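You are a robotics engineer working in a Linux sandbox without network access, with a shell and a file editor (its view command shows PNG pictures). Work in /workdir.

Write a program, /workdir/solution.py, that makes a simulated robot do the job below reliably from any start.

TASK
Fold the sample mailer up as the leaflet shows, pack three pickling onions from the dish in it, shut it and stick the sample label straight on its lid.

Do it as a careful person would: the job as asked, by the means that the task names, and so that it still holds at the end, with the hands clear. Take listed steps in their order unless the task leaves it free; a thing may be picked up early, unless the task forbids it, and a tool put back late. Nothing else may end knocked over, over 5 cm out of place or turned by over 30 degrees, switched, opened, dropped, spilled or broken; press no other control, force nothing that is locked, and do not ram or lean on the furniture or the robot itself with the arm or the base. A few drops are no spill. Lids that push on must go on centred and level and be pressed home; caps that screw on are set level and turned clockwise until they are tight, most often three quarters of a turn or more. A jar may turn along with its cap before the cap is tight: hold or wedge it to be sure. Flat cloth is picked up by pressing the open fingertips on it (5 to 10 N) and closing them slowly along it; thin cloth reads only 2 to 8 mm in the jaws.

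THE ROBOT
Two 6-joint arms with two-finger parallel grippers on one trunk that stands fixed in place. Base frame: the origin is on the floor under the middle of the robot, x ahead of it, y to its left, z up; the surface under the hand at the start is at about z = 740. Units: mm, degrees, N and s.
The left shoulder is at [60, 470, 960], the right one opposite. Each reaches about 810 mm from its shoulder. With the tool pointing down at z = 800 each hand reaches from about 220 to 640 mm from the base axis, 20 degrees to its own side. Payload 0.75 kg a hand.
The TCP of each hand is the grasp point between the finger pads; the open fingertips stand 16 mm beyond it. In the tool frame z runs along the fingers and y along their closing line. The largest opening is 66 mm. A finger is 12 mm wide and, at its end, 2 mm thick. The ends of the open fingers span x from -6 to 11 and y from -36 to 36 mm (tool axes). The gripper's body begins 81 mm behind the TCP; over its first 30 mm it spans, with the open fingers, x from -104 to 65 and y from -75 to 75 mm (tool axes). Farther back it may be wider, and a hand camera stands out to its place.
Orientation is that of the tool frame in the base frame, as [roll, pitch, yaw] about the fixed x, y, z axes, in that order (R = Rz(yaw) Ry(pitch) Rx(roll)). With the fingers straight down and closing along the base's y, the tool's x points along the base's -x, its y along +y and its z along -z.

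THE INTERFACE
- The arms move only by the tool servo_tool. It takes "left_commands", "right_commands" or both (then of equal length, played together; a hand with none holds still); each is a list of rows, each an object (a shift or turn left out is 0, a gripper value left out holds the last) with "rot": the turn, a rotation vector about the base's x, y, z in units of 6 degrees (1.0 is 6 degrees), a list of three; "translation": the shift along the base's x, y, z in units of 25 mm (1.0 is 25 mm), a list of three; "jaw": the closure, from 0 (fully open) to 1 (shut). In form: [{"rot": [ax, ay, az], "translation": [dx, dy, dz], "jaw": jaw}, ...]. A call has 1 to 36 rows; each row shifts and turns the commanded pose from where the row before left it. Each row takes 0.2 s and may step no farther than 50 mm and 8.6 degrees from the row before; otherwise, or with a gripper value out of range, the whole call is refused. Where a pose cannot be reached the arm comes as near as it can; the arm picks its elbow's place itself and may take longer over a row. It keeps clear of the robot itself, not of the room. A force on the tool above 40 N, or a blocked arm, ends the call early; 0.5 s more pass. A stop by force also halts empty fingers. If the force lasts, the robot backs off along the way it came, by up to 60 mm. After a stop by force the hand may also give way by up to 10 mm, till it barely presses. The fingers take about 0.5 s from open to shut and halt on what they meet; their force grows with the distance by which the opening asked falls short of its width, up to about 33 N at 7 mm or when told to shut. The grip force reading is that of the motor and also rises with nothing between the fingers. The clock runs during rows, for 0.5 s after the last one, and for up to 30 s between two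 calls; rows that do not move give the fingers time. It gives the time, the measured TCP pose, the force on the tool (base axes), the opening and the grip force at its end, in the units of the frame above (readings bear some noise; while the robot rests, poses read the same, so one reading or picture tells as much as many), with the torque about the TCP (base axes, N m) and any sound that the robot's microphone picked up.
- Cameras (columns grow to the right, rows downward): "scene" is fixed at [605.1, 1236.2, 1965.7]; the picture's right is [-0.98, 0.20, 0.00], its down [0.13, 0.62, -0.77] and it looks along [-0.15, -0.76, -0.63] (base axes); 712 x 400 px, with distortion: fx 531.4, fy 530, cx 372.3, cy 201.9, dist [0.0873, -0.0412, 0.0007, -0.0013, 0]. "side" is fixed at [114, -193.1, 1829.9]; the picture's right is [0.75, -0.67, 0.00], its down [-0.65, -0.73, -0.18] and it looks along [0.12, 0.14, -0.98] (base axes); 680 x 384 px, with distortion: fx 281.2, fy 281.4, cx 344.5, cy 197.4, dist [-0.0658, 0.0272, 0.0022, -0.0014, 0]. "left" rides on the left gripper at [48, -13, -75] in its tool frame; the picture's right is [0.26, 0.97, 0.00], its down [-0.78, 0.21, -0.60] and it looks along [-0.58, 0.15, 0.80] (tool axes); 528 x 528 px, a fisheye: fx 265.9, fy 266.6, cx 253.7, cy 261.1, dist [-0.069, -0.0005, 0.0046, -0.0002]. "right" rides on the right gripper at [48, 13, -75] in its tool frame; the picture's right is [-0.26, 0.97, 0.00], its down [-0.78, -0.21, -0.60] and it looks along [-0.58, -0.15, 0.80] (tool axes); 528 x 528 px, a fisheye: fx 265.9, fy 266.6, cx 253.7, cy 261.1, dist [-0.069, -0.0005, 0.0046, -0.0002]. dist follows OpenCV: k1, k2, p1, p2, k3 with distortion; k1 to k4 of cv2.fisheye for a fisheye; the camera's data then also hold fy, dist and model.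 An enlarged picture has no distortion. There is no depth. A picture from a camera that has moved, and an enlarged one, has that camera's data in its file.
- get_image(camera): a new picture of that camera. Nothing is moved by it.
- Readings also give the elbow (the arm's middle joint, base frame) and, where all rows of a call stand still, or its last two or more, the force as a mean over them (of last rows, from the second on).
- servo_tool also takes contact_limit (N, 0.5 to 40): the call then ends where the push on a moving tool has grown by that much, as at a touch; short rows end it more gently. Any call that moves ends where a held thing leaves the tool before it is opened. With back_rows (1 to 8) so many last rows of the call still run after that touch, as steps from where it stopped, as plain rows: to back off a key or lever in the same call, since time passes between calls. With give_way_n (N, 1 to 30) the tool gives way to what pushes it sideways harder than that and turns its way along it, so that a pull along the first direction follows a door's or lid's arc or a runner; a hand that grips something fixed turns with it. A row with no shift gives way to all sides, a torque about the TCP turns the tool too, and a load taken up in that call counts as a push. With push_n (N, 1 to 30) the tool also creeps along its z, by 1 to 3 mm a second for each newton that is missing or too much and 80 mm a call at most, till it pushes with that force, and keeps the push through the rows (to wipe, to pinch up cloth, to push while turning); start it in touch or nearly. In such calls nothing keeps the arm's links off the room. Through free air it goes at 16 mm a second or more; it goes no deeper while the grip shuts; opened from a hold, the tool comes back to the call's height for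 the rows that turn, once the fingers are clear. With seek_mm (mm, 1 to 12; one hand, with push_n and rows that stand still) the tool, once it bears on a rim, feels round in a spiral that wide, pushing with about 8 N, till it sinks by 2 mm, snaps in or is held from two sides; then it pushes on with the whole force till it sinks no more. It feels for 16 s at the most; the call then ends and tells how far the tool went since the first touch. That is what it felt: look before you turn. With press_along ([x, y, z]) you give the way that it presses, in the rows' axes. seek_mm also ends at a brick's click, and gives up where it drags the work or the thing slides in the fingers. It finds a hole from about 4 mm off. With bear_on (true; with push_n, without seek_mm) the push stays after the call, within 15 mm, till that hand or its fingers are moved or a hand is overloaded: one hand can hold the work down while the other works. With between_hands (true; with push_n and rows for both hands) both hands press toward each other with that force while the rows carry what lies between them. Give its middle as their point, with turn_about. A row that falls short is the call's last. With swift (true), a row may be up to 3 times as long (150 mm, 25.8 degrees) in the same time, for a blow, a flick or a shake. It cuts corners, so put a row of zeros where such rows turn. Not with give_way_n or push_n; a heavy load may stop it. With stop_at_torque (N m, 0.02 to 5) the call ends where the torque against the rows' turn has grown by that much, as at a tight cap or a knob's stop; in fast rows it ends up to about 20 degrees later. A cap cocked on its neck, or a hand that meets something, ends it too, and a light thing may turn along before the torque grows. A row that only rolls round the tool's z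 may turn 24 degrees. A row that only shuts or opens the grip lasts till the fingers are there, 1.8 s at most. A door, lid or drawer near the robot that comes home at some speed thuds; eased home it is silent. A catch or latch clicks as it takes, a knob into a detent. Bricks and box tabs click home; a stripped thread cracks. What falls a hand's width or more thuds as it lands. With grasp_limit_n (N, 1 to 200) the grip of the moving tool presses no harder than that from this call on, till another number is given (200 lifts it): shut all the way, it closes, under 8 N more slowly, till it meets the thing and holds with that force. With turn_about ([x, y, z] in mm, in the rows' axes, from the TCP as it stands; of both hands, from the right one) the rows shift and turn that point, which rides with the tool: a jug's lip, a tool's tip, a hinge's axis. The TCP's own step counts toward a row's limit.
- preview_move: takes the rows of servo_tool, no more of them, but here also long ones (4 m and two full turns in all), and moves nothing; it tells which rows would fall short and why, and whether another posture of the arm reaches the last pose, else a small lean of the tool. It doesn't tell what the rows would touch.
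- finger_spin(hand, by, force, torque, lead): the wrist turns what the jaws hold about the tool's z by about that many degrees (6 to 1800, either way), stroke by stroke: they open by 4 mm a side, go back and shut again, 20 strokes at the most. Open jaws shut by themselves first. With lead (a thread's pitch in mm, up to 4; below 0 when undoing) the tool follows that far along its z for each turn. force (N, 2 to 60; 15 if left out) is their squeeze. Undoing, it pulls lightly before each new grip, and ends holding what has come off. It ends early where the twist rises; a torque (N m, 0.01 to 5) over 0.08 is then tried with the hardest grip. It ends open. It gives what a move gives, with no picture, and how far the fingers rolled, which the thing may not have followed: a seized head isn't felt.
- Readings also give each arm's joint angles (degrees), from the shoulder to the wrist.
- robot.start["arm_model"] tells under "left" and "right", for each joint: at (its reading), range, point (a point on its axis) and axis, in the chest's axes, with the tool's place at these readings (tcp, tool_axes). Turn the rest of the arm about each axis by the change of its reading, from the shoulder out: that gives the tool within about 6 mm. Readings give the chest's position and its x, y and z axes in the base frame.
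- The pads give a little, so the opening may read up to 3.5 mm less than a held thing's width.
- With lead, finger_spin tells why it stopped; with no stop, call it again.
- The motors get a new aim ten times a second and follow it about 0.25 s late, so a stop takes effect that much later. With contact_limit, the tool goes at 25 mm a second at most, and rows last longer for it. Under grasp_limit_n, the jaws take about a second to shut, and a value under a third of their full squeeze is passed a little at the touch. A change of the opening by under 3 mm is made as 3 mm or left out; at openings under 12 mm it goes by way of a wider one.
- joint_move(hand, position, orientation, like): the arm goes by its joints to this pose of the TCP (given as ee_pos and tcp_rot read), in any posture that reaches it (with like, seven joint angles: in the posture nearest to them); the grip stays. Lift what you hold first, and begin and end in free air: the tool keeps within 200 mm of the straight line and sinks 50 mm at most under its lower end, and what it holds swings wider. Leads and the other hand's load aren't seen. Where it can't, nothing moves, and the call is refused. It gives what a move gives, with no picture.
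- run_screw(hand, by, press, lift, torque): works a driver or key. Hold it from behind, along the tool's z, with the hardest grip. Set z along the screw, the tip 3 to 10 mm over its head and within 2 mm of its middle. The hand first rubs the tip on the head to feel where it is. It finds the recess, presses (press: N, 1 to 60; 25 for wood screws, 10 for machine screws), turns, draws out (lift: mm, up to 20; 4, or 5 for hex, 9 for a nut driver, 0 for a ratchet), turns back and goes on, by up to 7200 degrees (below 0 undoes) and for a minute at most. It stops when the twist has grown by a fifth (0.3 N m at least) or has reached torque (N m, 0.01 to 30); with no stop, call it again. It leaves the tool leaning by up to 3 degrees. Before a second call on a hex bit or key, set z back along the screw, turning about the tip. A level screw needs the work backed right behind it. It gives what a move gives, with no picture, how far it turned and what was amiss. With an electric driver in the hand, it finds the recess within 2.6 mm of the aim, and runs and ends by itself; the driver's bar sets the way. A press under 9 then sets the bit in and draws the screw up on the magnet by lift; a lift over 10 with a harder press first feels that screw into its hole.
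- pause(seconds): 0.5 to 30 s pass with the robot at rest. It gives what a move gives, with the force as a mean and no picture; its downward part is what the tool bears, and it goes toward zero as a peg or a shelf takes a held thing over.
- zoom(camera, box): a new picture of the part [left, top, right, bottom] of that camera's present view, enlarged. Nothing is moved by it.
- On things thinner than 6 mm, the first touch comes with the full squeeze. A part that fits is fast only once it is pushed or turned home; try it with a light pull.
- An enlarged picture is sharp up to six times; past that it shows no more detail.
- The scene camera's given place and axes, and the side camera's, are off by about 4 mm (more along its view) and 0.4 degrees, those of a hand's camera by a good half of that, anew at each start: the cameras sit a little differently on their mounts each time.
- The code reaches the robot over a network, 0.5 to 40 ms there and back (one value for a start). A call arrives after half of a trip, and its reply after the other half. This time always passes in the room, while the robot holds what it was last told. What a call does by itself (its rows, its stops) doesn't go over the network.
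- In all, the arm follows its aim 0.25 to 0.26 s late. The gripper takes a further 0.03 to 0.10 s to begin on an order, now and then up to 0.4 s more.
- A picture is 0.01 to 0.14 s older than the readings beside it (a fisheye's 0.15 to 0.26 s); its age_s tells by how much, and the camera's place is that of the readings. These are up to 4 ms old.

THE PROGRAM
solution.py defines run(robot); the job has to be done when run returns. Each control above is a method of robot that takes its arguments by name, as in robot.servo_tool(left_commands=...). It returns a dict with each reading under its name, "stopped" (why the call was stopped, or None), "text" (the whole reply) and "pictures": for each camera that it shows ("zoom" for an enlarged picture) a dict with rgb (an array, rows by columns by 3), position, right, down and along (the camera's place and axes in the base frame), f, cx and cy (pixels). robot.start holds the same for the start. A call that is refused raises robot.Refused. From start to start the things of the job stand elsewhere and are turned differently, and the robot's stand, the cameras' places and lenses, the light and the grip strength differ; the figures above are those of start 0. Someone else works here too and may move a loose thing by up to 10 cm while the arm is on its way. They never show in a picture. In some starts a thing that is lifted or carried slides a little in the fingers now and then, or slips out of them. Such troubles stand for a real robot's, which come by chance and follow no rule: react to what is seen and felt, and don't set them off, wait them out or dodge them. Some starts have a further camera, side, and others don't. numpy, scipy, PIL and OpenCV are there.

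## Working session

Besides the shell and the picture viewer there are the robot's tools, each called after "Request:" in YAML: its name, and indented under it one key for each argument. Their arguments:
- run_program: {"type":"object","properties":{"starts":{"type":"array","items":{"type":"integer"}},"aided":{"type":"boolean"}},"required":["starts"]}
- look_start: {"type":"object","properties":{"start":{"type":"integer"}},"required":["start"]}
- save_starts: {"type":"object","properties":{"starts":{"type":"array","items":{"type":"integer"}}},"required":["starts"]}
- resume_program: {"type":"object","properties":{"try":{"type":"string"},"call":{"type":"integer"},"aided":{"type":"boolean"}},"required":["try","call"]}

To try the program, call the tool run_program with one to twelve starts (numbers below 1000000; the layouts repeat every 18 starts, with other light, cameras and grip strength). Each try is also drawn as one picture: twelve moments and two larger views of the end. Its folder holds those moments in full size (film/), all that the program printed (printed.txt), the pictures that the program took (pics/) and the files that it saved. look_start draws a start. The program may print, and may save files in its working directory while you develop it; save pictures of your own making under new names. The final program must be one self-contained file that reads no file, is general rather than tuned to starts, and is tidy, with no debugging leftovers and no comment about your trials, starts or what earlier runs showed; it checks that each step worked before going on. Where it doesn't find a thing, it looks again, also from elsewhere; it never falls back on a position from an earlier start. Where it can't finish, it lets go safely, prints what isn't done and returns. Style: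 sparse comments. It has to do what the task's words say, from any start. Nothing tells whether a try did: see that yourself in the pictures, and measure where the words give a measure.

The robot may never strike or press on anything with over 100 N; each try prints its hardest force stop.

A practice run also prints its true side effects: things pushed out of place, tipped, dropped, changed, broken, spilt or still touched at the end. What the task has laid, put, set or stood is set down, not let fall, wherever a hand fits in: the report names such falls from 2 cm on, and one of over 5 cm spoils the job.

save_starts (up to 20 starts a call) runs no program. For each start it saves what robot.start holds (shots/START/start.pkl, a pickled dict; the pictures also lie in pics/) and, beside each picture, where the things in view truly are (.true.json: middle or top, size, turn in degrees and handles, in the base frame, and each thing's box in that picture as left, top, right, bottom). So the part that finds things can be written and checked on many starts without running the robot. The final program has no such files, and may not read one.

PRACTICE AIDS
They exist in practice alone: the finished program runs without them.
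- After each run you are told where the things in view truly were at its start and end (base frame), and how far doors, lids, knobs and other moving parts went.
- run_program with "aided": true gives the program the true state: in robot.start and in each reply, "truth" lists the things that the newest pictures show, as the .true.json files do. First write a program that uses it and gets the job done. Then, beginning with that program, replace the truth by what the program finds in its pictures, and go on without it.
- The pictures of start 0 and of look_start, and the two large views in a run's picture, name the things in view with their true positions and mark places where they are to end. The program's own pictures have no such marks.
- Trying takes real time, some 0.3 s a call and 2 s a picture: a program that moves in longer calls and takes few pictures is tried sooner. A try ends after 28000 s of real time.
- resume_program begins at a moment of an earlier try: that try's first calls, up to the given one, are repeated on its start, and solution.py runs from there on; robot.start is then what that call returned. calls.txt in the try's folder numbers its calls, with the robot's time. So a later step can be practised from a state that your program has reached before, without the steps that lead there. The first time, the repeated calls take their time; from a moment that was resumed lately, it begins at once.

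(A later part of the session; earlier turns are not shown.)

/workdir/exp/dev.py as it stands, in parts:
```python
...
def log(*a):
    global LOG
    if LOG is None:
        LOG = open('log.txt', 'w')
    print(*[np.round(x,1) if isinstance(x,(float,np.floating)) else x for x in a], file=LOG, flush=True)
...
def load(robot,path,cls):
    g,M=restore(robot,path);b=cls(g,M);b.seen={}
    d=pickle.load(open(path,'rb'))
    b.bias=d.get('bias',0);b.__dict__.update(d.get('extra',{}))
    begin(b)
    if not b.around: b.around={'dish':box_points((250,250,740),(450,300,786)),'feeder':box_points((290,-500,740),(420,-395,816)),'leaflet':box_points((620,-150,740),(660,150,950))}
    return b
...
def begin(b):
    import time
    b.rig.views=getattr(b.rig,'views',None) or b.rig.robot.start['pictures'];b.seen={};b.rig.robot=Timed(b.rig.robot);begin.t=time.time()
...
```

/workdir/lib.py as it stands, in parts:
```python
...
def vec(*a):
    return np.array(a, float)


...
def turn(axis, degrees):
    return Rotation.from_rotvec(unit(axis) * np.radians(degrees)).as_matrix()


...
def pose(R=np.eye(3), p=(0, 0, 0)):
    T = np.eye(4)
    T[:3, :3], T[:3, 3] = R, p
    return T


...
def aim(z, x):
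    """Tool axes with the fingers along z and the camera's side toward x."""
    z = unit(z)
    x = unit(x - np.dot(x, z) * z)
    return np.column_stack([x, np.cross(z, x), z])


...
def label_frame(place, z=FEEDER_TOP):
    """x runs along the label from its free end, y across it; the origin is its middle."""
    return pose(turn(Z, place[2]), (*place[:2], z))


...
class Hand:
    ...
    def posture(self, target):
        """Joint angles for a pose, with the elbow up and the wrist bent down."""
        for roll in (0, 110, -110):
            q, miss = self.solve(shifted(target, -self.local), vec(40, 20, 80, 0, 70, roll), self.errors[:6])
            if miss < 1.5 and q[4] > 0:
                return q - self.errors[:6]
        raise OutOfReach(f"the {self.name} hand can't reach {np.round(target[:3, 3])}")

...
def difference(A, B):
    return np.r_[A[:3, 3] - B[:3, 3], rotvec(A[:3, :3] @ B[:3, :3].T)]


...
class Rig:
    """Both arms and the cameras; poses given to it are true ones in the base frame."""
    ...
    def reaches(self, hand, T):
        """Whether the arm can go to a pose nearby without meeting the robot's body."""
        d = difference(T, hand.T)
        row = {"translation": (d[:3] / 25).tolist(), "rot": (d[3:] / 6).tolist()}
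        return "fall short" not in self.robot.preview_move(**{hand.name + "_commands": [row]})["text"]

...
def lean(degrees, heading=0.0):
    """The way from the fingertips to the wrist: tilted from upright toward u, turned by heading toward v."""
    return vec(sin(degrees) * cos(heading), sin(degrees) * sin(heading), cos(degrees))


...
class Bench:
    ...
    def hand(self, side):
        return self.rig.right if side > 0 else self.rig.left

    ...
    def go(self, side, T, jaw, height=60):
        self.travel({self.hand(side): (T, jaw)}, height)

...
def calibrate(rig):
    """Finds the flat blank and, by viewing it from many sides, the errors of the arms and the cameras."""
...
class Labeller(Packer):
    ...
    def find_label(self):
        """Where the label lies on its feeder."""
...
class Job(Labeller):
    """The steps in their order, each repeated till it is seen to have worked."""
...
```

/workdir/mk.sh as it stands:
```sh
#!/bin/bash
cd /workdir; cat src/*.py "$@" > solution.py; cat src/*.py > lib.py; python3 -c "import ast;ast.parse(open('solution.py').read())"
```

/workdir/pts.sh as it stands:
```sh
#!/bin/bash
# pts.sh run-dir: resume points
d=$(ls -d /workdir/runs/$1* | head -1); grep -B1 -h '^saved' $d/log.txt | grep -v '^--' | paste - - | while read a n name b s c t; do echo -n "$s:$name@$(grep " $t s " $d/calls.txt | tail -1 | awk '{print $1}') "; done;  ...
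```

```bash
cd /workdir; cat src/h_fold.py; grep -v "^saved" runs/133_start127/log.txt | cut -c1-200 | awk '/ears/{f=1} f' | tail -90
```

```text
def suffix(side):
    return "R" if side > 0 else "L"


def arc(a, r):
    """A point at that angle and distance from a side wall's foot."""
    return 98.3 + r * cos(a), 1.5 + r * sin(a)


class Folder(Bench):
    """The folds of the leaflet. Creases spring back by nearly half, so each is bent well past square."""

    def __init__(self, rig, mailer):
        super().__init__(rig, mailer)
        self.pressed, self.rolled, self.clicked = {}, set(), set()

    def steady(self, side):
        """Holds the mailer by its base, between the raised walls."""
        self.hold(side, (39, -5), lean(23, -15), vec(0.5, 1, 0), height=90)

    def pin_base(self, gap=6):
        """Holds the base near the back wall, where the front wall won't reach."""
        self.hold(-1, (-28, 30), lean(28), vec(0.1, 1, 0), height=90, gap=gap)

    def pin_strip(self):
        """Holds the mailer by its flat left strip, clear of the walls that fold over the base."""
        self.hold(-1, (189, 8), lean(25, 17), facing(25, 17, 90), height=100)

    def wall_pose(self, end, a, r, u, roll, heading=0.0, tilt=58.0, force=0.0, gap=66.0, side=1):
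        """A hand's lower finger outside the back (end 1) or front wall, at an angle and a distance from its foot."""
        flip, out, inward = vec(1, end, 1), vec(0, cos(a), sin(a)), vec(0, -sin(a), cos(a))
        T = self.tool(side, flip * (vec(u, 56.5, 1.5) + r * out - 2 * inward), flip * lean(tilt, heading),
                      vec(0, -cos(roll), -end * sin(roll)), flip * vec(0, sin(roll), -cos(roll)), gap)
        return T, 1 - gap / 66, self.along(side, force * flip * inward)

    def bear(self, name, at, radius, rest):
        """Presses a wall down till the finger has truly come to its angle: further, if the wall came to rest short before."""
        hand = self.hand(1)
        angle = self.pressed[name] + (88 - rest) / 0.7 if name in self.pressed else 154
        for a in range(150, 180, 3):
            stopped = self.rig.move({hand: [at(a)]}, speed=4)
            self.pressed[name] = a + np.degrees((hand.T - hand.aimed)[:3, 3] @ unit(at(a)[2]) / radius)
            log("   touch bear", a, self.pressed[name], np.linalg.norm(hand.force))
            if stopped or self.pressed[name] > angle - 1 or np.linalg.norm(hand.force) > 30:
                break
        log("bear", a, self.pressed[name], np.linalg.norm(hand.force))

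    def lift_back(self):
        """Bends the lid's right wing off the table, slips a finger under it, and raises lid and back wall."""
        rig, hand, at = self.rig, self.hand(1), partial(self.wall_pose, 1)
        self.travel({hand: (self.tool(1, vec(150, 60, 70), lean(10)), 0)})
        if self.angle("wingR") < 4.5:
            self.hold(-1, (30, 180), lean(35), force=14)
            for v in (187, 184, 190):
                self.scoop(1, (87.3, v), (1, 0), 55.2, 30, 4.5)
                self.look(wingR=(0, 20))
                if self.angle("wingR") > 4.5:
                    break
            self.lift_off(-1)
        self.hold(-1, (51, -12), lean(46, -15), facing(46, -15, 12))
        self.go(1, at(3, 130, 160, 0)[0], 0)
        rig.move({hand: [at(1.5, 130, 150, 0), at(1.5, 130, 130, 0), at(4, 130, 110, 0)]}, speed=6)
        rig.move({hand: [at(12, 128, 95, 10), at(25, 125, 82, 25), at(45, 120, 75, 45, 5), at(70, 115, 70, 70, 10),
                         at(98, 110, 70, 90, 12), at(110, 102, 70, 94, 14, 57, 1)]}, speed=6, spin=4)
        rep(self, 'first', 'back', 'lid', 'wingL', 'wingR')
        self.expect(back=48)
        rig.move({hand: [at(70, 115, 70, 70, 10), at(40, 120, 70, 50, 5)]}, speed=8)
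        rig.fly({hand: [at(38, 115, 175, 50, 5)]}, speed=15)
        self.look(back=(0, 70))
        if self.angle("back") < 30:
            raise Failed("the finger missed the lid")
        self.lift_off(-1)

    def behind_back(self, u, side=1):
        a = self.mailer.angles["back"] - 14
        return self.wall_pose(1, a, 108, u, a + 10, 8, side=side)

    def straddle_back(self, side):
        """Brings a hand's fingers to either side of the lid."""
        self.go(side, self.behind_back(180, side)[0], 0, 100)
        self.rig.fly({self.hand(side): [self.behind_back(70, side)]}, speed=15)

    def crease_back(self, hard):
        """Turns the back wall over toward the base, and presses it if it is to stand upright."""
        rig, hand, at, rest = self.rig, self.hand(1), partial(self.wall_pose, 1), self.angle("back")
        self.straddle_back(1)
        over = [at(95, 96, 70, 90, 12), at(120, 84, 72, 100, 25, 52, 1), at(140 if hard else 130, 73, 76, 106, 33, 47, 2)]
        self.expect(back=130)
        rig.move({hand: over}, speed=6, spin=4)
        if hard:
            self.bear("back", lambda a: at(a, 68, 76, 106, 35, 46, 5), 68, rest)
        rep(self, 'over', 'wingR', 'backearR', 'lid', 'back')
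        self.expect(**{"back": 85, "backearL": -20, "backearR": -20} if hard else {"back": 60})
        rig.move({hand: [(T, 0, np.zeros(3)) for T, _, _ in over[::-1]] + [self.behind_back(u) for u in (70, 180)]}, speed=10)

    def rock(self):
        """Tips the mailer back by its lid, which lifts all of its front off the table. Tells the way back."""
        rig, hand = self.rig, self.hand(-1)

        def at(a):
            return self.tool(-1, vec(55, 50.5 + 130 * cos(a), 1.5 + 130 * sin(a)), lean(40, -50), facing(40, -50, -90))

        first = self.mailer.angles["back"]
        self.go(-1, at(first + 9), 1, 120)
        self.confirm()
        a = first - 16
        for _ in range(5):
            rig.move({hand: [at(a)]}, speed=5)
            self.expect(back=a - 4)
            self.look(back=(a - 14, first), tilt=(0, 28))
            if 12.5 < self.mailer.angles["tilt"] < 21:
                return [at(a + 12), at(first + 12)]
            a = max(a + self.mailer.angles["tilt"] - 17, 25)
        raise Failed("the mailer won't tip back")

    def lift_front(self):
        """Slips a finger under the tipped front wall, presses the base back down and raises the wall."""
        rig, hand, at = self.rig, self.hand(1), partial(self.wall_pose, -1)
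        release = self.rock()
        self.go(1, at(18, 56, 156, 3, 0, 62)[0], 0)
        rig.move({hand: [at(20, 48, 110, 8, 0, 66), at(22, 45, 78, 14, 0, 66)]}, speed=10)
        rep(self, 'under', 'front', 'back')
        rig.move({self.hand(-1): release}, speed=8)
        rep(self, 'released', 'front', 'back')
        self.expect(back=self.mailer.angles["back"] + self.mailer.angles["tilt"], tilt=0)
        self.pin_base(20)
        rep(self, 'pressed', 'front', 'back', 'frontearR')
        self.look(front=(0, 40), frontearR=(0, 40), back=(45, 80))
        rig.move({hand: [at(30, 46, 76, 28, 0, 65), at(45, 48, 74, 45, 5, 62)]}, speed=5, spin=4)

    def straddle_front(self):
        at, a = partial(self.wall_pose, -1), min(self.mailer.angles["front"] - 18, 62)
        self.go(1, at(a, 85, 72, a + 14, 5)[0], 0, 110)
        self.rig.fly({self.hand(1): [at(a, 50, 72, a + 14, 5)]}, speed=12)

    def crease_front(self):
        """Turns the front wall, which the right hand straddles, over onto the base and presses it."""
        rig, hand, at, rest = self.rig, self.hand(1), partial(self.wall_pose, -1), self.angle("front")
        over = [at(70, 50, 72, 72, 10), at(95, 50, 72, 88, 12), at(120, 51, 72, 84, 16, 54, 1, 50), at(140, 52, 72, 78, 18, 49, 3, 40)]
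        self.expect(front=145)
        rig.move({hand: over}, speed=5, spin=4)
        self.bear("front", lambda a: at(a, 53, 72, 76, 18, 48, 5, 40), 53, rest)
        rep(self, 'over', 'front', 'back', 'frontearR')
        self.expect(front=83, frontearL=-18, frontearR=-18)
        rig.move({hand: [(T, jaw, np.zeros(3)) for T, jaw, _ in over[:0:-1]] + [at(66, r, 72, 80, 5) for r in (50, 90)]}, speed=10)

    def ear(self, side, end, force):
        """end is 1 at the back wall and -1 at the front wall."""
        rig, hand, wall = self.rig, self.hand(side), "back" if end > 0 else "front"
        name = wall + "ear" + suffix(side)

        def at(a, r, w, force=0.0):
            out, inward = vec(cos(a), -end * sin(a), 0), vec(-sin(a), -end * cos(a), 0)
            tip = vec(95, end * 58.5, w) + r * out - (3 + 6 * abs(cos(a))) * inward
            tilt, heading = np.interp(a, (-50, -20, 30, 60), (55, 50, 50, 46)), np.interp(a, (30, 110), (-10, -17 - 7 * end))
            T = self.tool(side, tip, lean(tilt, heading), facing(tilt, heading, 0))
            return T, 1, self.along(side, force * (inward - 0.3 * Z))

        first = -50 if self.angle(name) < 40 else min(self.angle(name), 80) - 26
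        self.go(side, at(first, 50, 70)[0], 1, height=70)
        rig.fly({hand: [at(first, 44, 41)[0]]})
        self.expect(**{name: 130})
        path = [at(a, r, w, 0.02 * a) for a, r, w in ((0, 42, 37), (30, 42, 31), (55, 40, 19), (80, 38, 13), (105, 38, 11), (130, 38, 11))
                if a > first]
        rig.move({hand: path + [at(153 + 6 * end + force, 38, 11, force)]}, speed=6)
        rig.wait(1)
        rep(self, name, name, 'front', 'back')
        self.expect(**{name: 87, wall: min(self.angle(wall), 77)})
        rig.move({hand: [at(a, r, w) for a, r, w in ((125, 40, 12), (100, 42, 16), (70, 48, 25), (45, 57, 42), (35, 62, 70))]}, speed=10)
        self.look()

    def right_up(self):
        """Folding the ears leaves the walls leaning out; a nudge by the left hand brings them back to where they were creased."""
        rig, hand = self.rig, self.hand(-1)

        def front(a):
            return self.tool(-1, vec(62, -65 - 52 * cos(a), 52 * sin(a)), lean(20, -40)), 1

        aims = {"front": 88, "back": 88.5}
        for _ in range(3):
            short = [name for name, least in (("front", 85), ("back", 86)) if self.angle(name) < least]
            if "front" in short:
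                clear = self.angle("front") - 16
                self.go(-1, *front(clear), 100)
                rig.move({hand: [front(aims["front"])] * 2}, speed=4)
                rep(self, 'nudged %.0f' % aims['front'], 'front', 'back')
                rig.move({hand: [front(clear)]}, speed=8)
            if "back" in short:
                self.straddle_back(-1)
                rig.move({hand: [self.wall_pose(1, aims["back"], 100, 70, 90, 12, side=-1)] * 2}, speed=6, spin=4)
                rep(self, 'nudged %.0f' % aims['back'], 'front', 'back')
                rig.move({hand: [self.behind_back(u, -1) for u in (70, 180)]}, speed=10)
            if short:
                self.expect(**dict.fromkeys(short, 86))
                self.look(front=(70, 95), back=(70, 95))
            for name in short:
                aims[name] += np.clip(87.5 - self.angle(name), 0, 4)

    def roll_pose(self, side, u, w, tilt, gap, pitch=0.0, inward=0.0, down=0.0):
        """The tip of the finger that is nearer the mailer's middle; the jaws lie across a side wall."""
        T = self.tool(side, vec(u, pitch / 3 - 5, w), turn(X, pitch) @ lean(tilt), -Y, -X, gap)
        return T, 1 - gap / 66, self.along(side, -vec(inward, 0, down))

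    def loosen(self, side):
        """Bends a side strip off the table and sweeps it upright once."""
        rig, hand, s = self.rig, self.hand(side), suffix(side)
        for v in (0, -5, 5, 0):
            self.scoop(side, (166.6, v), (1, 0), 67.7, 66, 4.5, height=75)
            self.look(**{"inner" + s: (0, 50), "top" + s: (0, 30)})
            if self.mailer.angles["inner" + s] + self.mailer.angles["top" + s] > 15:
                break
        else:
            raise Failed("a side wall won't come off the table")

        def ramp(u, w, tilt, force=0):
            return self.tool(side, vec(u, 0, w), lean(tilt), -Y, X), 0, self.along(side, -force * X)

        rig.fly({hand: [ramp(238, 55, 12), ramp(232, 14, 16)]})
        rig.move({hand: [ramp(207, 14, 28, 1)] + [ramp(*arc(a, 100), 28, 1) for a in range(15, 91, 15)]}, speed=6)
        rep(self, 'swept', 'outer' + s, 'top' + s, 'inner' + s)
        rig.move({hand: [ramp(*p) for p in ((*arc(70, 106), 25), (170, 95, 20), (200, 140, 15), (235, 140, 15))]}, speed=14)
        self.look(**{"outer" + s: (0, 50), "inner" + s: (10, 60)}, front=(60, 95), back=(60, 95))

    def strip_path(self, side, *points):
        return {self.hand(side): [self.roll_pose(side, *p) for p in points]}

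    def raise_strip(self, side):
        """Stands a loosened strip up against the ears and breaks its top over them."""
        rig, hand, path, s = self.rig, self.hand(side), partial(self.strip_path, side), suffix(side)
        N = ('outer' + s, 'top' + s, 'inner' + s, 'front', 'back')
        self.go(side, *self.roll_pose(side, 225, 130, 25, 30)[:2], 110)
        rig.fly(path((215, 62, 38, 30), (195, 52, 38, 30), (*arc(28, 88), 38, 30)), within=1.5)
        rep(self, 'out', *N)
        rig.move(path((*arc(40, 74), 38, 30, 0, 1), (*arc(60, 74), 38, 45, 0, 1), (*arc(80, 74), 33, 58, 0, 2),
                      (97, 75, 30, 58, 0, 3)), speed=4, spin=4)
        rep(self, 'up', *N)
        # Pressing close to the inner crease makes the top crease give instead; too close, and neither gives.
        for inward in np.arange(3) * 3 + (2 if side > 0 else 0):
            for u, w, *rest in ((93, 74, 30, 58, 0, 3, 2), (90, 71, 30, 58, 0, 3, 4), (88, 67, 28, 58, 5, 2, 5),
                                (87, 63, 25, 58, 10, 1, 5), (86, 58, 20, 58, 16, 0, 4)):
                rig.move(path(*[(u - inward, w, *rest)] * 2), speed=3, spin=4)
                rep(self, '   brk %s' % (self.mailer.T[:3, :3].T @ (hand.T - hand.aimed)[:3, 3]), *N)
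                if (hand.T - hand.aimed)[2, 3] > max(7.5, 70.5 - w):
                    break
            else:
                rep(self, 'break', *N)
                return self.work(path((76, 50, 14, 50, 22), (60, 34, 13, 48, 26)), speed=4, spin=4)
            rig.move(path((95 - inward, 79, 30, 58, 0, 2), (91 - inward, 77, 30, 58, 0, 3)), speed=4, spin=4)
        raise Failed("the top of a side wall won't bend")

    def stand_roll(self, side):
        """The outer finger stands a rolled wall up, if it has sprung open."""
        path = partial(self.strip_path, side)
        self.go(side, *self.roll_pose(side, 112, 115, 55, 66)[:2], 100)
        self.rig.fly(path((110, 92, 55, 66)))
        self.rig.move(path((68, 92, 55, 66, 0, 1), (80, 80, 57, 42, 0, 1)), speed=6)

    def press_ridge(self, side):
        """The face of the inner finger presses the top of a rolled wall flat."""
        rig, hand, path, s = self.rig, self.hand(side), partial(self.strip_path, side), suffix(side)
        N = ('outer' + s, 'top' + s, 'inner' + s, 'front', 'back')
        self.stand_roll(side)
        rig.move(path((84, 70, 58, 36, 0, 1, 2)), speed=6)
        rep(self, 'up', *N)
        for w, down in ((66, 6), (64, 11), (63, 15)):
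            rig.move(path(*[(83, w, 58, 36, 0, 1, down)] * 2), speed=3)
            if np.linalg.norm(hand.force) > 24:
                break
        rep(self, 'ridge %s' % hand.force, *N)
        rig.move(path((83, 80, 58, 50), (105, 120, 50, 60)), speed=10)

    def tuck_in(self, side):
        """Pinches the inner wall against the outer one and drags it down, so that its tabs drop into their slots."""
        rig, hand, path, s = self.rig, self.hand(side), partial(self.strip_path, side), suffix(side)
        N = ('outer' + s, 'top' + s, 'inner' + s, 'front', 'back')
        self.work(path((58, 20, 12, 46, 26)), speed=4, spin=4)
        rep(self, 'wide', *N)
        self.work(path(*[(u, 20, 8, gap, 26) for u, gap in ((64, 38), (64, 38), (73, 29), (73, 29), (80, 21), (80, 21))]))
        rep(self, 'pinch %.0f' % hand.width, *N)
        for grip in (20, 200, 200):
            if 9.6 < hand.width < 32:
                rig.move(path(*[(92, 22, 4, 0, 26)] * 6), grasp_limit_n=grip)
                rep(self, 'pinch %.1f g%.0f' % (hand.width, rig.reply[hand.name + '_grasp_force']), *N)
        if not 6 < hand.width < 32:
            self.rolled.discard(side)
            raise Failed("a side wall has not rolled over")
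        self.rolled.add(side)
        for w in (21, 17, 13, 10):
            if hand.width > 15 or rig.clicks > 1 or np.linalg.norm(hand.force) > 29:
                break
            rig.move(path(*[(92, w, 4, 0, 26, 0, 12)] * 2), speed=3, grasp_limit_n=20)
            rep(self, 'drag %.1f %s %s' % (hand.width, hand.force, self.mailer.T[:3, :3].T @ (hand.T - hand.aimed)[:3, 3]), *N)
        w = hand.T[2, 3] - self.roll_pose(side, 92, 0, 4, 0, 26)[0][2, 3]
        rig.move(path(*[(88, w, 4, 14, 26)] * 3, *[(82, 18, 6, 26, 26)] * 2), grasp_limit_n=200)
        rep(self, 'eased %.0f' % hand.width, *N)

    def roll(self, side):
        """Rolls a loosened strip over the ears till its tabs click home."""
        rig, path, s = self.rig, partial(self.strip_path, side), suffix(side)
        N = ('outer' + s, 'top' + s, 'inner' + s, 'front', 'back')
        rig.clicks = 0
        if side in self.rolled:
            self.stand_roll(side)
            self.work(path((70, 72, 42, 42, 10, 1), (62, 58, 24, 42, 22, 1), (59, 38, 13, 43, 26)), speed=4, spin=4)
        else:
            self.raise_strip(side)
        for _ in range(3):
            if rig.clicks < 2:
                self.tuck_in(side)
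        rig.move(path((78, 30, 8, 36, 26), (78, 60, 12, 40, 26), (86, 115, 15, 40, 26)), speed=12)
        rep(self, 'off', *N)
        self.expect(**{"outer" + s: 50, "top" + s: 55, "inner" + s: 55})
        if rig.clicks:
            self.clicked.add(side)
            self.expect(**{"outer" + s: 90, "top" + s: 90, "inner" + s: 90})
            self.press_ridge(side)

    def handle(self, side, w, gap):
        """A hand at its finished side wall or, once a wing stands over that, at the front wall."""
        if self.angle("wing" + suffix(side)) < 45:
            return self.roll_pose(side, 94 - gap / 2, w, 0, gap, 26)[:2]
        return self.tool(side, vec(45, -56.5 - (w - 30) / 3, w + 18), turn(X, 20) @ Z, X), 1 - gap / 66

    def carry(self, side, place):
        """Pinches a wall and slides the mailer to a place."""
        rig, hand = self.rig, self.hand(side)
        self.go(side, *self.handle(side, 90, 40), 110)
        self.confirm()
        rig.fly({hand: [self.handle(side, 30, 40)]}, within=1.5)
        rig.move({hand: [self.handle(side, 30, 4)] * 5}, grasp_limit_n=15)
        self.slide(side, place)

    def slide(self, side, place):
        self.mailer.place = place
        self.rig.fly({self.hand(side): [self.handle(side, 30, 4)]}, speed=15, within=1.5)

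    def let_go(self, side):
        rig, hand = self.rig, self.hand(side)
        rig.move({hand: [(hand.aimed, None, np.zeros(3))] + [self.handle(side, 30, 40)] * 3}, grasp_limit_n=200)
        rig.fly({hand: [self.handle(side, 95, 40)]})
== 4 earsL
bring earsL [380.  -41.4 -90. ] [8. 5. 4.]
look22 confirm [377  -9 -90] err [ 2.3  0.1 -0. ] sup 273
   touch right [ 6.7  1.3  0.4  0.1 -0.1] xy [-0.4 -0.9] [-7.  -6.9 16.5]
   touch left [ 5.5  0.9 -0.9 -1.2 -1.4] xy [-0.6  1.1] [-8.2  8.5 12.8]
   touch press 9 [(array([-1.7,  0. , 14.4]), np.float64(-0.1)), (array([ 2.5, -1.4, 14.1]), np.float64(0.3))]
look23 bring [382 -42 -91] err [2.9 0.6 0.6] sup 535
bring earsL [380.  -41.4 -90. ] [8. 5. 4.]
look24 confirm [382 -43 -92] err [ 2.7 -0.1  0.5] sup 339
   touch right [5.9 2.8 0.7 0.3] xy [0.  0.4] [-5.4 -6.  10.2]
   touch press 10 [(array([ 1.2,  2.5, 13. ]), np.float64(-0.0))]
   touch press 14 [(array([ 0.9,  0.5, 19.2]), np.float64(0.0))]
   touch press 18 [(array([ 2.2,  2.7, 21.6]), np.float64(0.0))]
frontearL frontearL165 f76 b84 at [380, -42, -92] 
look25 ear [382 -42 -92] err [ 2.2 -0.3  0.5] sup 255
backearL backearL162 f75 b81 at [380, -42, -92] l:cam-frontearL 7
look26 ear [382 -42 -91] err [ 2.3 -0.2  0.5] sup 192
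look27 attempt [380 -43 -92] err [2.2 1.  0.4] sup 605 front=73/nan~1 back=80/nan~0 backearL=87/88~4 frontearL=88/nan~4
== 5 earsR
bring earsR [380.   -3.9 -90. ] [8. 5. 4.]
look28 confirm [380 -44 -92] err [ 1.9 -0.1  0.4] sup 279
   touch right [9.1 9.9] xy [3.6 3.7] [-9.2 -3.7 28.4]
   touch left [6.1 1.4 0.2 0.2] xy [ 1.  -0.2] [-5.7  5.9  9. ]
   touch press 9 [(array([5.1, 6.6, 2.8]), np.float64(1.5)), (array([ 0.3, -1.2, 14. ]), np.float64(0.1))]
look29 bring [375   0 -91] err [ 2.4 -0.   0.7] sup 575
bring earsR [380.   -3.9 -90. ] [8. 5. 4.]
look30 confirm [375   0 -91] err [2.1 0.4 0.7] sup 366
   touch left [6.2 2.2 1.  0.8] xy [-0.1 -1.2] [-2.7  5.2  9. ]
   touch press 10 [(array([ 1.9, -3.7, 14.4]), np.float64(0.2))]
   touch press 14 [(array([-0.3, -1. , 16.8]), np.float64(0.3))]
   touch press 18 [(array([ 3.5, -3. , 25.8]), np.float64(0.1))]
frontearR frontearR159 f78 b79 at [373, -1, -92] 
look31 ear [375   0 -91] err [2.2 0.7 0.7] sup 272 front=73/78
backearR backearR154 f78 b76 at [374, 0, -91] r:cam-frontearR 4
look32 ear [377   1 -90] err [2.5 0.8 0.5] sup 255
look33 attempt [374   2 -91] err [ 2.5  1.  -0.2] sup 572 front=77/nan~1 back=75/nan~0 backearR=87/83~3 frontearR=89/nan~3
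== 6 side_wallL
bring sideL [380.  -42.3 -90. ] [8. 5. 4.]
look34 confirm [373   1 -91] err [ 2.2  0.5 -0.2] sup 264
TROUBLE a hand felt no surface under it side_wall>bring>drag>land>touch
look35 withdraw [375  -2 -91] err [ 2.1  0.6 -0. ] sup 312 front=79/nan~1 back=75/nan~0 outerL=-0/-0~2 topL=0/0~6 innerL=1/0~6
look36 attempt [375  -2 -91] err [2.1 0.7 0. ] sup 556 front=77/nan~1 back=75/nan~0 outerL=-1/-0~2 topL=1/0~6 innerL=1/0~6
== 7 side_wallL
bring sideL [380.  -42.3 -90. ] [8. 5. 4.]
look37 confirm [375  -3 -91] err [2.1 0.4 0. ] sup 271
TROUBLE a hand felt no surface under it side_wall>bring>drag>land>touch
look38 withdraw [377  -7 -91] err [ 1.5 -0.1  0.1] sup 307 front=79/nan~1 back=75/nan~0 outerL=-1/0~2 topL=1/0~6 innerL=1/0~6
look39 attempt [377  -7 -91] err [1.9 0.  0.1] sup 562 front=77/nan~1 back=75/nan~0 outerL=-2/0~2 topL=1/0~6 innerL=1/0~6
== 8 side_wallL
bring sideL [380.  -42.3 -90. ] [8. 5. 4.]
look40 confirm [376  -7 -91] err [ 1.4 -0.3  0.1] sup 284
TROUBLE a hand felt no surface under it side_wall>bring>drag>land>touch
look41 withdraw [377 -12 -91] err [1.7 0.1 0.3] sup 307 front=78/nan~1 back=75/nan~0 outerL=-1/0~2 topL=1/0~6 innerL=1/0~6
look42 attempt [377 -11 -91] err [2.2 0.8 0.3] sup 506 front=77/nan~1 back=75/nan~0 outerL=-1/0~2 topL=1/0~6 innerL=1/0~6
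== 9 side_wallL
bring sideL [380.  -42.3 -90. ] [8. 5. 4.]
look43 confirm [377 -12 -91] err [2.  0.2 0.3] sup 280
TROUBLE a hand felt no surface under it side_wall>bring>drag>land>touch
look44 withdraw [378 -16 -90] err [1.8 0.6 0.6] sup 325 front=79/nan~1 back=75/nan~0 outerL=-0/0~2 topL=1/0~6 innerL=1/0~6
look45 attempt [378 -16 -90] err [1.8 0.7 0.7] sup 571 front=78/nan~1 back=75/nan~0 outerL=-2/0~2 topL=1/0~6 innerL=2/0~6
GAVE UP a hand felt no surface under it fold>attempt
look46 withdraw [378 -16 -90] err [1.8 1.1 0.6] sup 659
TIMES 805 cpu 64 {'servo_tool': (387, 560), 'get_image': (114, 95), 'zoom': (96, 64), 'pause': (5, 8)}
END t 681.0
  label end [ 1.3 -0.3 -0.4] 32.0 [(array([367.6, -73.5,  75. ]), 13, 0, [814.0, 816.0])] 
{'at': (376.0, -17.0, 742.0, -91.0, 0), 'tilt': 0, 'frontearR': 86.0, 'innerR': -0.0, 'topR': 0.8, 'outerR': -0.0, 'wingL': 0.1, 'front': 78.3, 'innerL': 0.2, 'backearL': 87.4, 'topL': 0.5, 'outerL': 
```

```bash
cd /workdir; ./pts.sh 133_start121 | tail -5; ls runs/133_start121 | head -40; awk '$0~/ 14[2-5][0-9]\./' runs/133_start121/calls.txt | cut -c1-260 | head -50; echo; tail -22 runs/131_start121/calls.txt | cut -c1-260
```

```text
s1:raise_back@46 s2:raise_front@166 s3:raise_front@242 s4:square_back@303 s5:square_back@341 s6:earsL@377 s7:earsR@445 s8:side_wallL@485 s9:side_wallR@589 s10:pack_one@682 s11:pack_one@732 s12:pack_one@776 s13:fold_flaps@826 s14:fold_flaps@907 s15:fold_flaps@983 s16:lower_lid@1044 s17:place_label@1102 s18:place_label@1214 s19:place_label@1257 s20:place_label@1333 
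calls.txt
film
film.png
log.txt
looks
pics
printed.txt
s1.pkl
s10.pkl
s11.pkl
s12.pkl
s13.pkl
s14.pkl
s15.pkl
s16.pkl
s17.pkl
s18.pkl
s19.pkl
s2.pkl
s20.pkl
s3.pkl
s4.pkl
s5.pkl
s6.pkl
s7.pkl
s8.pkl
s9.pkl
snap
solution.py
1123 1420.9 s servo_tool
1124 1423.5 s servo_tool
1125 1426.0 s servo_tool
1126 1426.0 s zoom
1127 1426.1 s zoom
1128 1426.1 s get_image
1129 1426.1 s get_image
1130 1429.4 s servo_tool
1131 1430.3 s servo_tool
1132 1431.3 s servo_tool
1133 1431.3 s get_image
1134 1434.8 s servo_tool
1135 1435.7 s servo_tool
1136 1436.7 s servo_tool
1137 1437.6 s servo_tool
1138 1437.6 s get_image
1139 1437.7 s preview_move
1140 1437.8 s preview_move
1141 1437.8 s preview_move
1142 1437.8 s preview_move
1143 1439.5 s servo_tool
1144 1440.5 s servo_tool
1145 1441.4 s servo_tool
1146 1442.1 s servo_tool
1147 1442.9 s servo_tool
1148 1443.8 s servo_tool
1149 1444.9 s servo_tool
1150 1445.9 s servo_tool
1151 1446.8 s servo_tool
1152 1447.7 s servo_tool
1153 1452.7 s servo_tool
1154 1452.7 s get_image
1155 1452.7 s get_image
1156 1452.7 s get_image
1157 1456.4 s servo_tool
1158 1456.5 s get_image
1159 1456.5 s get_image
1160 1456.5 s get_image

45 44.3 s servo_tool
46 45.2 s servo_tool
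47 46.0 s servo_tool
48 46.7 s servo_tool
49 47.4 s servo_tool
50 48.3 s servo_tool
51 49.4 s servo_tool
52 50.3 s servo_tool
53 51.2 s servo_tool
54 52.2 s servo_tool
55 57.1 s servo_tool
56 57.1 s get_image
57 57.2 s get_image
58 57.2 s get_image
59 61.8 s servo_tool
60 61.8 s get_image
61 61.8 s get_image
62 61.8 s get_image
63 68.2 s servo_tool
64 68.2 s get_image
65 68.2 s get_image
66 68.2 s get_image
```

```bash
cd /workdir; cat > loc.py <<'E'
import pickle,glob,sys,re,numpy as np
np.set_printoptions(precision=1,suppress=True,linewidth=220)
for d in sorted(glob.glob('runs/133_*')+glob.glob('runs/125_*')):
    ps=sorted(glob.glob(d+'/s*.pkl'),key=lambda p:int(re.findall(r's(\d+).pkl',p)[0]))
    D=[pickle.load(open(p,'rb')) for p in ps]
    for n in('left','right'): print(d[5:],n[0],np.array([x['src'][n]['local'][2] for x in D]))
E
python3 loc.py
```

```text
125_start108 l [ 0.  -2.1 -3.3 -0.7 -2.7 -2.6 -2.6 -0.7 -1.6 -1.6 -1.6 -1.6 -1.6 -1.6 -1.6 -1.6 -1.6]
125_start108 r [ 0.  -2.6 -1.2 -1.3 -1.3 -1.3 -1.1 -1.5 -1.2 -2.3 -2.3 -2.3 -2.3 -2.3 -2.3 -1.6 -1.9]
125_start111 l [ 0.  -0.2 -0.9  1.7  0.   0.2  1.5  1.4  0.8  0.8  0.8  0.8  0.8  0.8  0.8  0.8]
125_start111 r [ 0.  -1.8 -0.6 -0.6 -0.6 -0.6 -1.5 -1.5 -1.9 -1.7 -1.7 -1.7 -1.7 -1.7 -1.7 -1.1]
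125_start112 l [ 0.  -0.6 -2.1 -1.2 -1.1  0.7  0.8  0.3  0.3  0.3  0.3  0.3  0.3  0.3  0.3  0.3  0.3  0.3  0.3]
125_start112 r [ 0.  -0.9 -0.1 -0.5 -0.5 -1.  -1.  -0.7 -0.6 -0.6 -0.6 -0.6 -0.6 -0.6 -0.6 -0.6 -0.9 -0.9 -0.9]
125_start113 l [ 0.  -0.2 -2.7  0.4  0.2  1.5  0.4  0.9  0.9  0.9  0.9  0.9  0.9  0.9  0.9  0.9]
125_start113 r [ 0.  -0.6  0.9  0.4  0.2  0.1 -0.1  0.2 -0.5 -0.5 -0.5 -0.5 -0.5 -0.5 -1.1 -0.8]
125_start117 l [ 0.  -2.2 -5.9 -3.6 -2.6 -1.4 -1.4 -3.1 -1.9 -1.9 -1.9 -1.9 -1.9 -1.9 -1.9 -1.9 -1.9 -1.9 -1.9 -1.9]
125_start117 r [ 0.  -0.3  0.3  0.6  0.6 -0.5 -0.5  0.6 -0.5  0.   0.   0.   0.   0.   0.   0.   0.   0.   0.   0.4]
125_start118 l [ 0.  -2.3 -3.6 -1.8 -2.2 -2.2 -0.7 -1.4 -1.4 -1.4 -1.4 -1.4 -1.4 -1.4 -1.4 -1.4 -1.4 -1.4]
125_start118 r [ 0.  -1.6 -0.  -0.2 -0.2 -0.3 -0.3 -0.1 -1.2 -1.2 -1.2 -1.2 -1.2 -1.2 -1.2 -1.2 -1.2 -1.2]
125_start119 l [ 0.   0.2 -0.2  2.  -0.2 -0.3  1.7  1.8  1.3  1.3  1.3  1.3  1.3  1.3  1.3  1.3  1.3  1.3  1.3]
125_start119 r [ 0.  -2.3 -0.8 -1.  -1.  -0.7 -1.  -1.2 -1.2 -1.9 -1.9 -1.9 -1.9 -1.9 -1.9 -1.9 -1.9 -1.9 -1.9]
125_start121 l [ 0.  -0.6 -1.2 -0.5 -0.5  0.8  0.7  0.7  0.7  0.7  0.7  0.7  0.7  0.7  0.7  0.7  0.7]
125_start121 r [ 0.   0.1  1.   0.8 -0.2 -0.2 -0.2  0.2  0.2  0.2  0.2  0.2  0.2  0.2  0.2  0.2  0.2]
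125_start122 l [ 0.  -1.5 -3.3 -0.3 -2.  -2.  -0.1 -0.9 -0.9 -0.9 -0.9 -0.9 -0.9 -0.9 -0.9]
125_start122 r [ 0.  -2.5 -1.6 -1.6 -1.6 -2.3 -2.3 -2.3 -2.3 -2.3 -2.3 -2.3 -2.3 -2.3 -0.7]
125_start123 l [ 0.   0.1 -1.5 -0.1 -0.1  1.6  0.9  0.9  0.9  0.9  0.9  0.9  0.9  0.9  0.9  0.9  0.9]
125_start123 r [0.  0.9 2.  2.  0.2 0.2 0.7 0.8 0.8 0.8 0.8 0.8 0.8 0.8 0.8 0.8 0.8]
125_start124 l [ 0.  -1.  -2.7 -0.6 -1.  -1.1  0.5 -0.5 -0.4 -0.4 -0.4 -0.4 -0.4 -0.4 -0.4 -0.4 -0.4 -0.4]
125_start124 r [0.  1.  1.4 1.1 1.1 1.1 0.5 1.4 0.7 0.6 0.6 0.6 0.6 0.6 0.6 0.9 1.4 1.4]
125_start125 l [ 0.  -1.6 -3.1 -1.1 -2.  -0.2 -0.6 -0.9 -0.9 -0.9 -0.9 -0.9 -0.9 -0.9 -0.9]
125_start125 r [ 0.  -2.2 -0.5 -0.5 -0.5 -1.6 -0.7 -1.5 -1.6 -1.6 -1.6 -1.6 -1.6 -1.6 -1.3]
133_start112 l [ 0.  -0.3 -1.5 -1.  -0.8  1.   0.8  0.4  0.4  0.4  0.4  0.4  0.4  0.4  0.4]
133_start112 r [ 0.   0.1  0.8  0.1  0.1 -0.3 -0.3 -0.  -0.2 -0.2 -0.2 -0.2 -0.2 -0.2 -0.6]
133_start118 l [ 0.  -2.1 -4.3 -1.2 -2.4 -2.4 -0.8 -1.4 -1.4 -1.4 -1.4 -1.4 -1.4 -1.4 -1.4]
133_start118 r [ 0.  -1.2  0.1  0.1  0.1  0.4  0.4  0.1 -1.2 -1.2 -1.2 -1.2 -1.2 -1.2 -0.8]
133_start119 l [0.  0.9 0.  2.6 0.3 1.9 2.4 2.1 2.1 2.1 2.1 2.1 2.1 2.1 3.9]
133_start119 r [ 0.  -1.5  0.2 -0.5 -0.5 -0.5 -0.2 -0.9 -1.2 -1.2 -1.2 -1.2 -1.2 -1.2 -1.6]
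133_start121 l [ 0.  -0.2 -2.3  1.3 -0.3 -0.4  1.2  1.   0.6  0.6  0.6  0.6  0.6  0.6  0.6  0.6  0.6  2.5  2.5  2.5]
133_start121 r [  0.   -0.4   0.3   0.6   0.6   0.6  -0.9  -0.9  -0.4  -0.5  -0.5  -0.5  -0.5  -0.5  -0.5  -0.5  -0.5 -31.3 -31.3 -36.8]
133_start123 l [ 0.   0.3 -1.1  1.6  0.3  0.4  0.4  1.9  0.8  0.8  0.8  0.8  0.8  0.8  0.8  0.8]
133_start123 r [0.  1.3 0.9 1.6 1.6 1.6 0.3 0.3 0.1 0.9 0.9 0.9 0.9 0.9 0.9 1.2]
133_start124 l [ 0.  -1.3 -3.5 -1.1 -1.7 -1.4 -0.5 -1.  -0.9 -0.9 -0.9 -0.9 -0.9 -0.9 -0.9 -0.9]
133_start124 r [ 0.   0.2  0.8  0.9  0.9  0.9  0.   0.9 -0.1  0.2  0.2  0.2  0.2  0.2  0.2  0.2]
133_start127 l [ 0.  -1.6 -4.3 -1.6 -0.1 -1.1 -1.1 -1.1 -1.1]
133_start127 r [  0.   -1.9  -0.8  -0.6  -0.8 -10.6 -10.6 -10.6 -10.6]
133_start128 l [ 0.  -0.9 -1.9  0.4 -1.  -1.3  0.8  0.4 -0.  -0.  -0.  -0.  -0.  -0.  -0.  -0. ]
133_start128 r [0.  2.3 1.3 1.3 1.3 1.3 1.2 1.9 1.2 1.4 1.4 1.4 1.4 1.4 1.4 0.9]
133_start129 l [ 0.  -1.6 -3.3 -0.6 -1.9 -0.2 -0.7 -1.1 -1.1 -1.1 -1.1 -1.1 -1.1 -1.1 -1.1 -1.1]
133_start129 r [ 0.  -2.  -1.  -1.  -1.  -2.  -0.7 -1.9 -1.9 -1.9 -1.9 -1.9 -1.9 -1.9 -0.5 -1. ]
133_start132 l [ 0.  -0.7 -2.4  0.8 -0.8 -1.2  0.7  0.3 -0.  -0.  -0.  -0.  -0.  -0.  -0.   2.4  2.4]
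133_start132 r [ 0.  -0.9  0.4 -0.2 -0.2 -0.2 -0.2 -0.3  0.1 -0.5 -0.5 -0.5 -0.5 -0.5 -0.5 -1.7 -1.6]
133_start133 l [ 0.  -1.  -4.6 -1.5 -1.  -1.  -1.  -1.1 -0.3 -0.3 -0.3 -0.3 -0.3 -0.3 -0.3 -0.3]
133_start133 r [ 0.  -3.  -2.  -2.  -2.  -2.  -2.2 -2.2 -2.4 -2.9 -2.9 -2.9 -2.9 -2.9 -2.9 -2.3]
133_start138 l [ 0.  -1.1 -1.9  0.1 -2.3 -2.3 -2.3  0.4 -0.9 -0.9 -0.9 -0.9 -0.9 -0.9 -0.9  1.6  1.6]
133_start138 r [ 0.   0.7  1.2  1.5  1.5  1.5  0.5  1.2  0.9  1.   1.   1.   1.   1.   1.   2.5 -0.5]
```

```bash
cd /workdir; cp -r src src_ctx12; cat ed.py; cat > exp/e43.py <<'E'
def run(robot):
    rig=Rig(robot);job=Job(rig,None);begin(job)
    job.mailer=calibrate(rig);hand=rig.right
    place=job.find_label()
    job.go(1, label_frame(place) @ pose(aim(-Z, -Y), (10, 45, 60)), 0)
    L=label_frame(place)
    def at(R, along, up, gap=66.0):
        return L @ pose(R, vec(along - 45, 0, up) - R @ (2, -np.sign(R[0, 1]) * gap / 2, 0))
    def margin(R,up,gap=66):
        lo,hi=-60,60
        for _ in range(6):
            m=(lo+hi)/2
            if rig.reaches(hand,at(R,m,up,gap)): hi=m
            else: lo=m
        return round(hi)
    T=at(aim(-lean(-16),-Y),-20,0);d=difference(T,hand.T)
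    log(robot.preview_move(right_commands=[{"translation": (d[:3] / 25).tolist(), "rot": (d[3:] / 6).tolist()}])['text'])
    for tilt,yaw,side in ((16,0,0),(6,0,0),(0,0,0),(-10,0,0),(11,16,16),(6,22,22),(2,26,26),(-2,30,30),(2,-26,-26),(6,-22,-22),(2,35,20),(2,20,35),(0,40,22),(2,45,18),(2,-45,-18),(6,0,20),(6,0,-20),(6,25,0),(6,-25,0)):
        R=turn(X,-side)@turn(Z,-yaw)@aim(-lean(-tilt),-Y)
        low=-16*R[2,2]-66*abs(R[2,1])
        try: q=hand.posture(at(R,-8,0)).round()
        except OutOfReach: q=None
        log(tilt,yaw,side,'drop %.1f'%(66*R[2,1]),'land',margin(R,low),'high',margin(R,32),'shut',margin(R,24,0),q)
    log(rig.reply['right_elbow'],robot.start['arm_model']['right']['point'])
E
./mk.sh exp/dev.py exp/e43.py
```

```text
def sub(f,a,b,n=1):
    s=open('/workdir/src/'+f).read()
    assert s.count(a)>=1,(f,a)
    if n==1: assert s.count(a)==1,(f,a,s.count(a))
    open('/workdir/src/'+f,'w').write(s.replace(a,b))
def cut(f,a,b,new):
    s=open('/workdir/src/'+f).read()
    i=s.index(a);j=s.index(b,i) if b else len(s)
    open('/workdir/src/'+f,'w').write(s[:i]+new+s[j:])
```

Request:
run_program:
  starts: [121]
  aided: true

```text
start 121: the program ran to its end; ended at 45 s after 378 calls; force stops 0; side effects: none; picture: runs/134_start121/film.png
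truly, at the start (base frame, mm): sample mailer middle [324.0, -72.0, 741.0], turned -81.0 degrees; pickling onion middle [346.0, 261.0, 765.0], turned -86.0 degrees; sample mailer inside top [328.0, -72.0, 743.0], turned -81.0 degrees; pickling onion middle [271.0, 261.0, 764.0], turned -86.0 degrees; pickling onion middle [422.0, 270.0, 763.0], turned -86.0 degrees; sample label middle [254.0, -446.0, 815.0], turned -94.0 degrees; sample mailer front wall middle [236.0, -87.0, 741.0], turned to 0.0 degrees (shut 90.0, open 0.0); sample mailer right front ear middle [257.0, -205.0, 741.0], turned to -0.0 degrees (shut 90.0, open 0.0); sample mailer left front ear middle [218.0, 32.0, 741.0], turned to -0.0 degrees (shut 90.0, open 0.0); sample mailer left inner wall middle [291.0, 127.0, 741.0], turned to 0.0 degrees (shut 90.0, open 0.0); sample mailer right outer wall middle [345.0, -202.0, 741.0], turned to -0.0 degrees (shut 90.0, open 0.0); sample mailer back wall middle [412.0, -58.0, 741.0], turned to -0.0 degrees (shut 90.0, open 0.0); dish middle [346.0, 265.0, 749.0], turned -86.0 degrees; sample mailer left outer wall middle [302.0, 57.0, 741.0], turned to -0.0 degrees (shut 90.0, open 0.0); sample mailer left wall top middle [297.0, 92.0, 741.0], turned to 0.0 degrees (shut 90.0, open 0.0); sample mailer right wall top middle [351.0, -237.0, 741.0], turned to 0.0 degrees (shut 90.0, open 0.0)
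truly, at the end (base frame, mm): sample mailer middle [324.0, -72.0, 741.0], turned -81.0 degrees; pickling onion middle [346.0, 261.0, 765.0], turned -86.0 degrees; sample mailer inside top [328.0, -72.0, 743.0], turned -81.0 degrees; pickling onion middle [271.0, 261.0, 764.0], turned -86.0 degrees; pickling onion middle [422.0, 270.0, 763.0], turned -86.0 degrees; sample label middle [254.0, -446.0, 815.0], turned -94.0 degrees; label feeder middle [292.0, -449.0, 777.0], turned -94.0 degrees; sample mailer right inner wall middle [357.0, -272.0, 741.0], turned to 0.0 degrees (shut 90.0, open 0.0); sample mailer right wall top middle [351.0, -237.0, 741.0], turned to 0.0 degrees (shut 90.0, open 0.0); dish middle [346.0, 265.0, 749.0], turned -86.0 degrees; sample mailer right front ear middle [257.0, -205.0, 741.0], turned to -0.0 degrees (shut 90.0, open 0.0); sample mailer right outer wall middle [345.0, -202.0, 741.0], turned to -0.0 degrees (shut 90.0, open 0.0); sample mailer right back ear middle [430.0, -177.0, 741.0], turned to 0.0 degrees (shut 90.0, open 0.0); sample mailer left inner wall middle [291.0, 127.0, 741.0], turned to 0.0 degrees (shut 90.0, open 0.0); sample mailer left wall top middle [297.0, 92.0, 741.0], turned to 0.0 degrees (shut 90.0, open 0.0); sample mailer front wall middle [236.0, -87.0, 741.0], turned to 0.0 degrees (shut 90.0, open 0.0)
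truly, parts that move: sample mailer front wall turns from 90 (shut) to 0 (open) degrees: 0 at the start, 0 to 0 on the way, 0 at the end; sample mailer right front ear turns from 90 (shut) to 0 (open) degrees: -0 at the start, -0 to -0 on the way, -0 at the end; sample mailer left front ear turns from 90 (shut) to 0 (open) degrees: -0 at the start, -0 to -0 on the way, -0 at the end; sample mailer left inner wall turns from 90 (shut) to 0 (open) degrees: 0 at the start, 0 to 0 on the way, 0 at the end; sample mailer right outer wall turns from 90 (shut) to 0 (open) degrees: -0 at the start, -0 to -0 on the way, -0 at the end; sample mailer back wall turns from 90 (shut) to 0 (open) degrees: -0 at the start, -0 to -0 on the way, -0 at the end; sample mailer left outer wall turns from 90 (shut) to 0 (open) degrees: -0 at the start, -0 to -0 on the way, -0 at the end; sample mailer left wall top turns from 90 (shut) to 0 (open) degrees: 0 at the start, 0 to 0 on the way, 0 at the end
```

```bash
cd /workdir; cut -c1-400 runs/134_start121/log.txt
```

```text
changed 0.0000
calib [323.1 -71.8 -79.9] 2642.3 4.3 (324.0, -72.0, 741.0, -81.0, 0) [-1.  -0.3  0.4  1.4  1.6  0.2  2.2  0.7 -2.6  0.  -0.1 -0. ] [ 0.  -0.4  0.8  0.2 -1.3 -1.7 -0.6 -0.6 -0.6  0.4 -0.2 -0. ]
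KEYS {'left_mean force': '[0.86, -0.19, -3.12]', 'right_mean force': '[0.48, 0.5, 3.89]'}
label [ 254.  -447.3   -3.9] 1.0
right hand would fall short: row 1 (row 1: the arm would meet the robot's body; short by 26.0 mm and 5.0 degrees; no clear posture reaches the last pose from here; it does with the tool turned by [-18.0, 23.0, -6.0] degrees about the base axes)
16 0 0 drop -18.2 land 15 high -13 shut 36 [ 14. -20. 165. -15.  22. -57.]
6 0 0 drop -6.9 land -8 high -21 shut 15 [ 10. -13. 159.  -3.  30. -71.]
0 0 0 drop 0.0 land -19 high -26 shut 11 [  9.  -9. 155.  -0.  35. -76.]
-10 0 0 drop 11.5 land -22 high -30 shut 2 [  7.  -1. 149.   2.  43. -80.]
11 16 16 drop -17.0 land 2 high -15 shut 22 [ 31.  -9. 158. -36.  40.  -9.]
6 22 22 drop -15.6 land -8 high -21 shut 15 [ 32.  -4. 154. -33.  46.  -5.]
2 26 26 drop -14.7 land -11 high -22 shut 8 [ 31.  -1. 151. -31.  50.  -3.]
-2 30 30 drop -14.5 land -15 high -26 shut 2 [ 30.   2. 149. -29.  53.  -1.]
2 -26 -26 drop -14.7 land 0 high -19 shut 24 [ -18.   -6.  158.   42.   43. -163.]
6 -22 -22 drop -15.6 land 4 high -17 shut 28 [ -17.  -10.  160.   43.   39. -159.]
2 35 20 drop -15.1 land -9 high -22 shut 4 [ 26.  -5. 153. -28.  46.  -1.]
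2 20 35 drop -14.8 land -13 high -24 shut 9 [ 38.   6. 148. -34.  57.  -0.]
0 40 22 drop -15.9 land -11 high -24 shut 0 [ 25.  -4. 153. -27.  47.   2.]
2 45 18 drop -16.6 land -11 high -22 shut -2 [ 23.  -7. 155. -27.  44.   5.]
2 -45 -18 drop -16.6 land 0 high -15 shut 21 [  -7.  -12.  159.   34.   38. -164.]
6 0 20 drop -6.5 land -11 high -24 shut 15 [ 31.  -4. 154. -31.  42. -29.]
6 0 -20 drop -6.5 land -2 high -17 shut 21 [ -16.  -10.  160.   39.   35. -132.]
6 25 0 drop -6.9 land -6 high -17 shut 17 [  8. -13. 159.  -8.  31. -45.]
6 -25 0 drop -6.9 land -6 high -19 shut 19 [ 12. -13. 159.   2.  29. -99.]
[48.1, -474.1, 1266.0] [[60.0, -470.0, -48.0], [60.0, -470.0, 0.0], [60.0, -470.0, 0.0], [129.1, -347.3, 271.5], [226.9, -173.6, 287.9], [275.7, -86.8, 296.1], [274.7, -88.2, 191.4]]
```

```bash
cd /workdir; grep -l SHORT runs/13*/log.txt; grep -h "STOP\|TROUBLE\|JAM" runs/133_*/log.txt | cut -c1-110 | sort | uniq -c; for d in runs/133_*; do echo $d $(grep "^==" $d/log.txt | awk '{print $3}' | uniq -c | awk '$1>1 && $2!="pack_one" || $1>3{printf "%s×%s ",$2,$1}'); done
```

```text
runs/133_start121/log.txt
      1 JAM
      2 STOP stopped in row 2 (right hand): the force on the tool passed its limit 
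      1 STOP stopped in row 2 (right hand): the held thing left the tool; the comma
      1 STOP stopped in row 20 (left hand): the force on the tool passed its limit 
      3 STOP stopped in row 3 (right hand): the held thing left the tool; the comma
      2 STOP stopped in row 4 (right hand): the force on the tool passed its limit 
      1 STOP stopped in row 4 (right hand): the held thing left the tool; the comma
      1 STOP stopped in row 5 (left hand): the held thing left the tool; the comman
      6 STOP stopped in row 6 (left hand): the held thing left the tool; the comman
      2 STOP stopped in row 6 (right hand): the held thing left the tool; the comma
      1 TROUBLE a hand felt no surface under it place_label>take_label>land>touch
      4 TROUBLE a hand felt no surface under it side_wall>bring>drag>land>touch
      3 TROUBLE the lid is blocked lower_lid>shut
      2 TROUBLE the tuck flap won't fold fold_flaps>crease_lid
runs/133_start112 square_back×2
runs/133_start118 raise_front×2
runs/133_start119 raise_front×2
runs/133_start121 raise_front×2 square_back×2 fold_flaps×3 place_label×4
runs/133_start123 raise_front×2 square_back×2
runs/133_start124 raise_front×2 square_back×2 lower_lid×3
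runs/133_start127 side_wallL×4
runs/133_start128 raise_front×2 square_back×2
runs/133_start129 raise_front×2 place_label×2
runs/133_start132 raise_front×2 square_back×2 place_label×2
runs/133_start133 raise_front×2 square_back×2
runs/133_start138 raise_front×2 square_back×2 lower_lid×2
```

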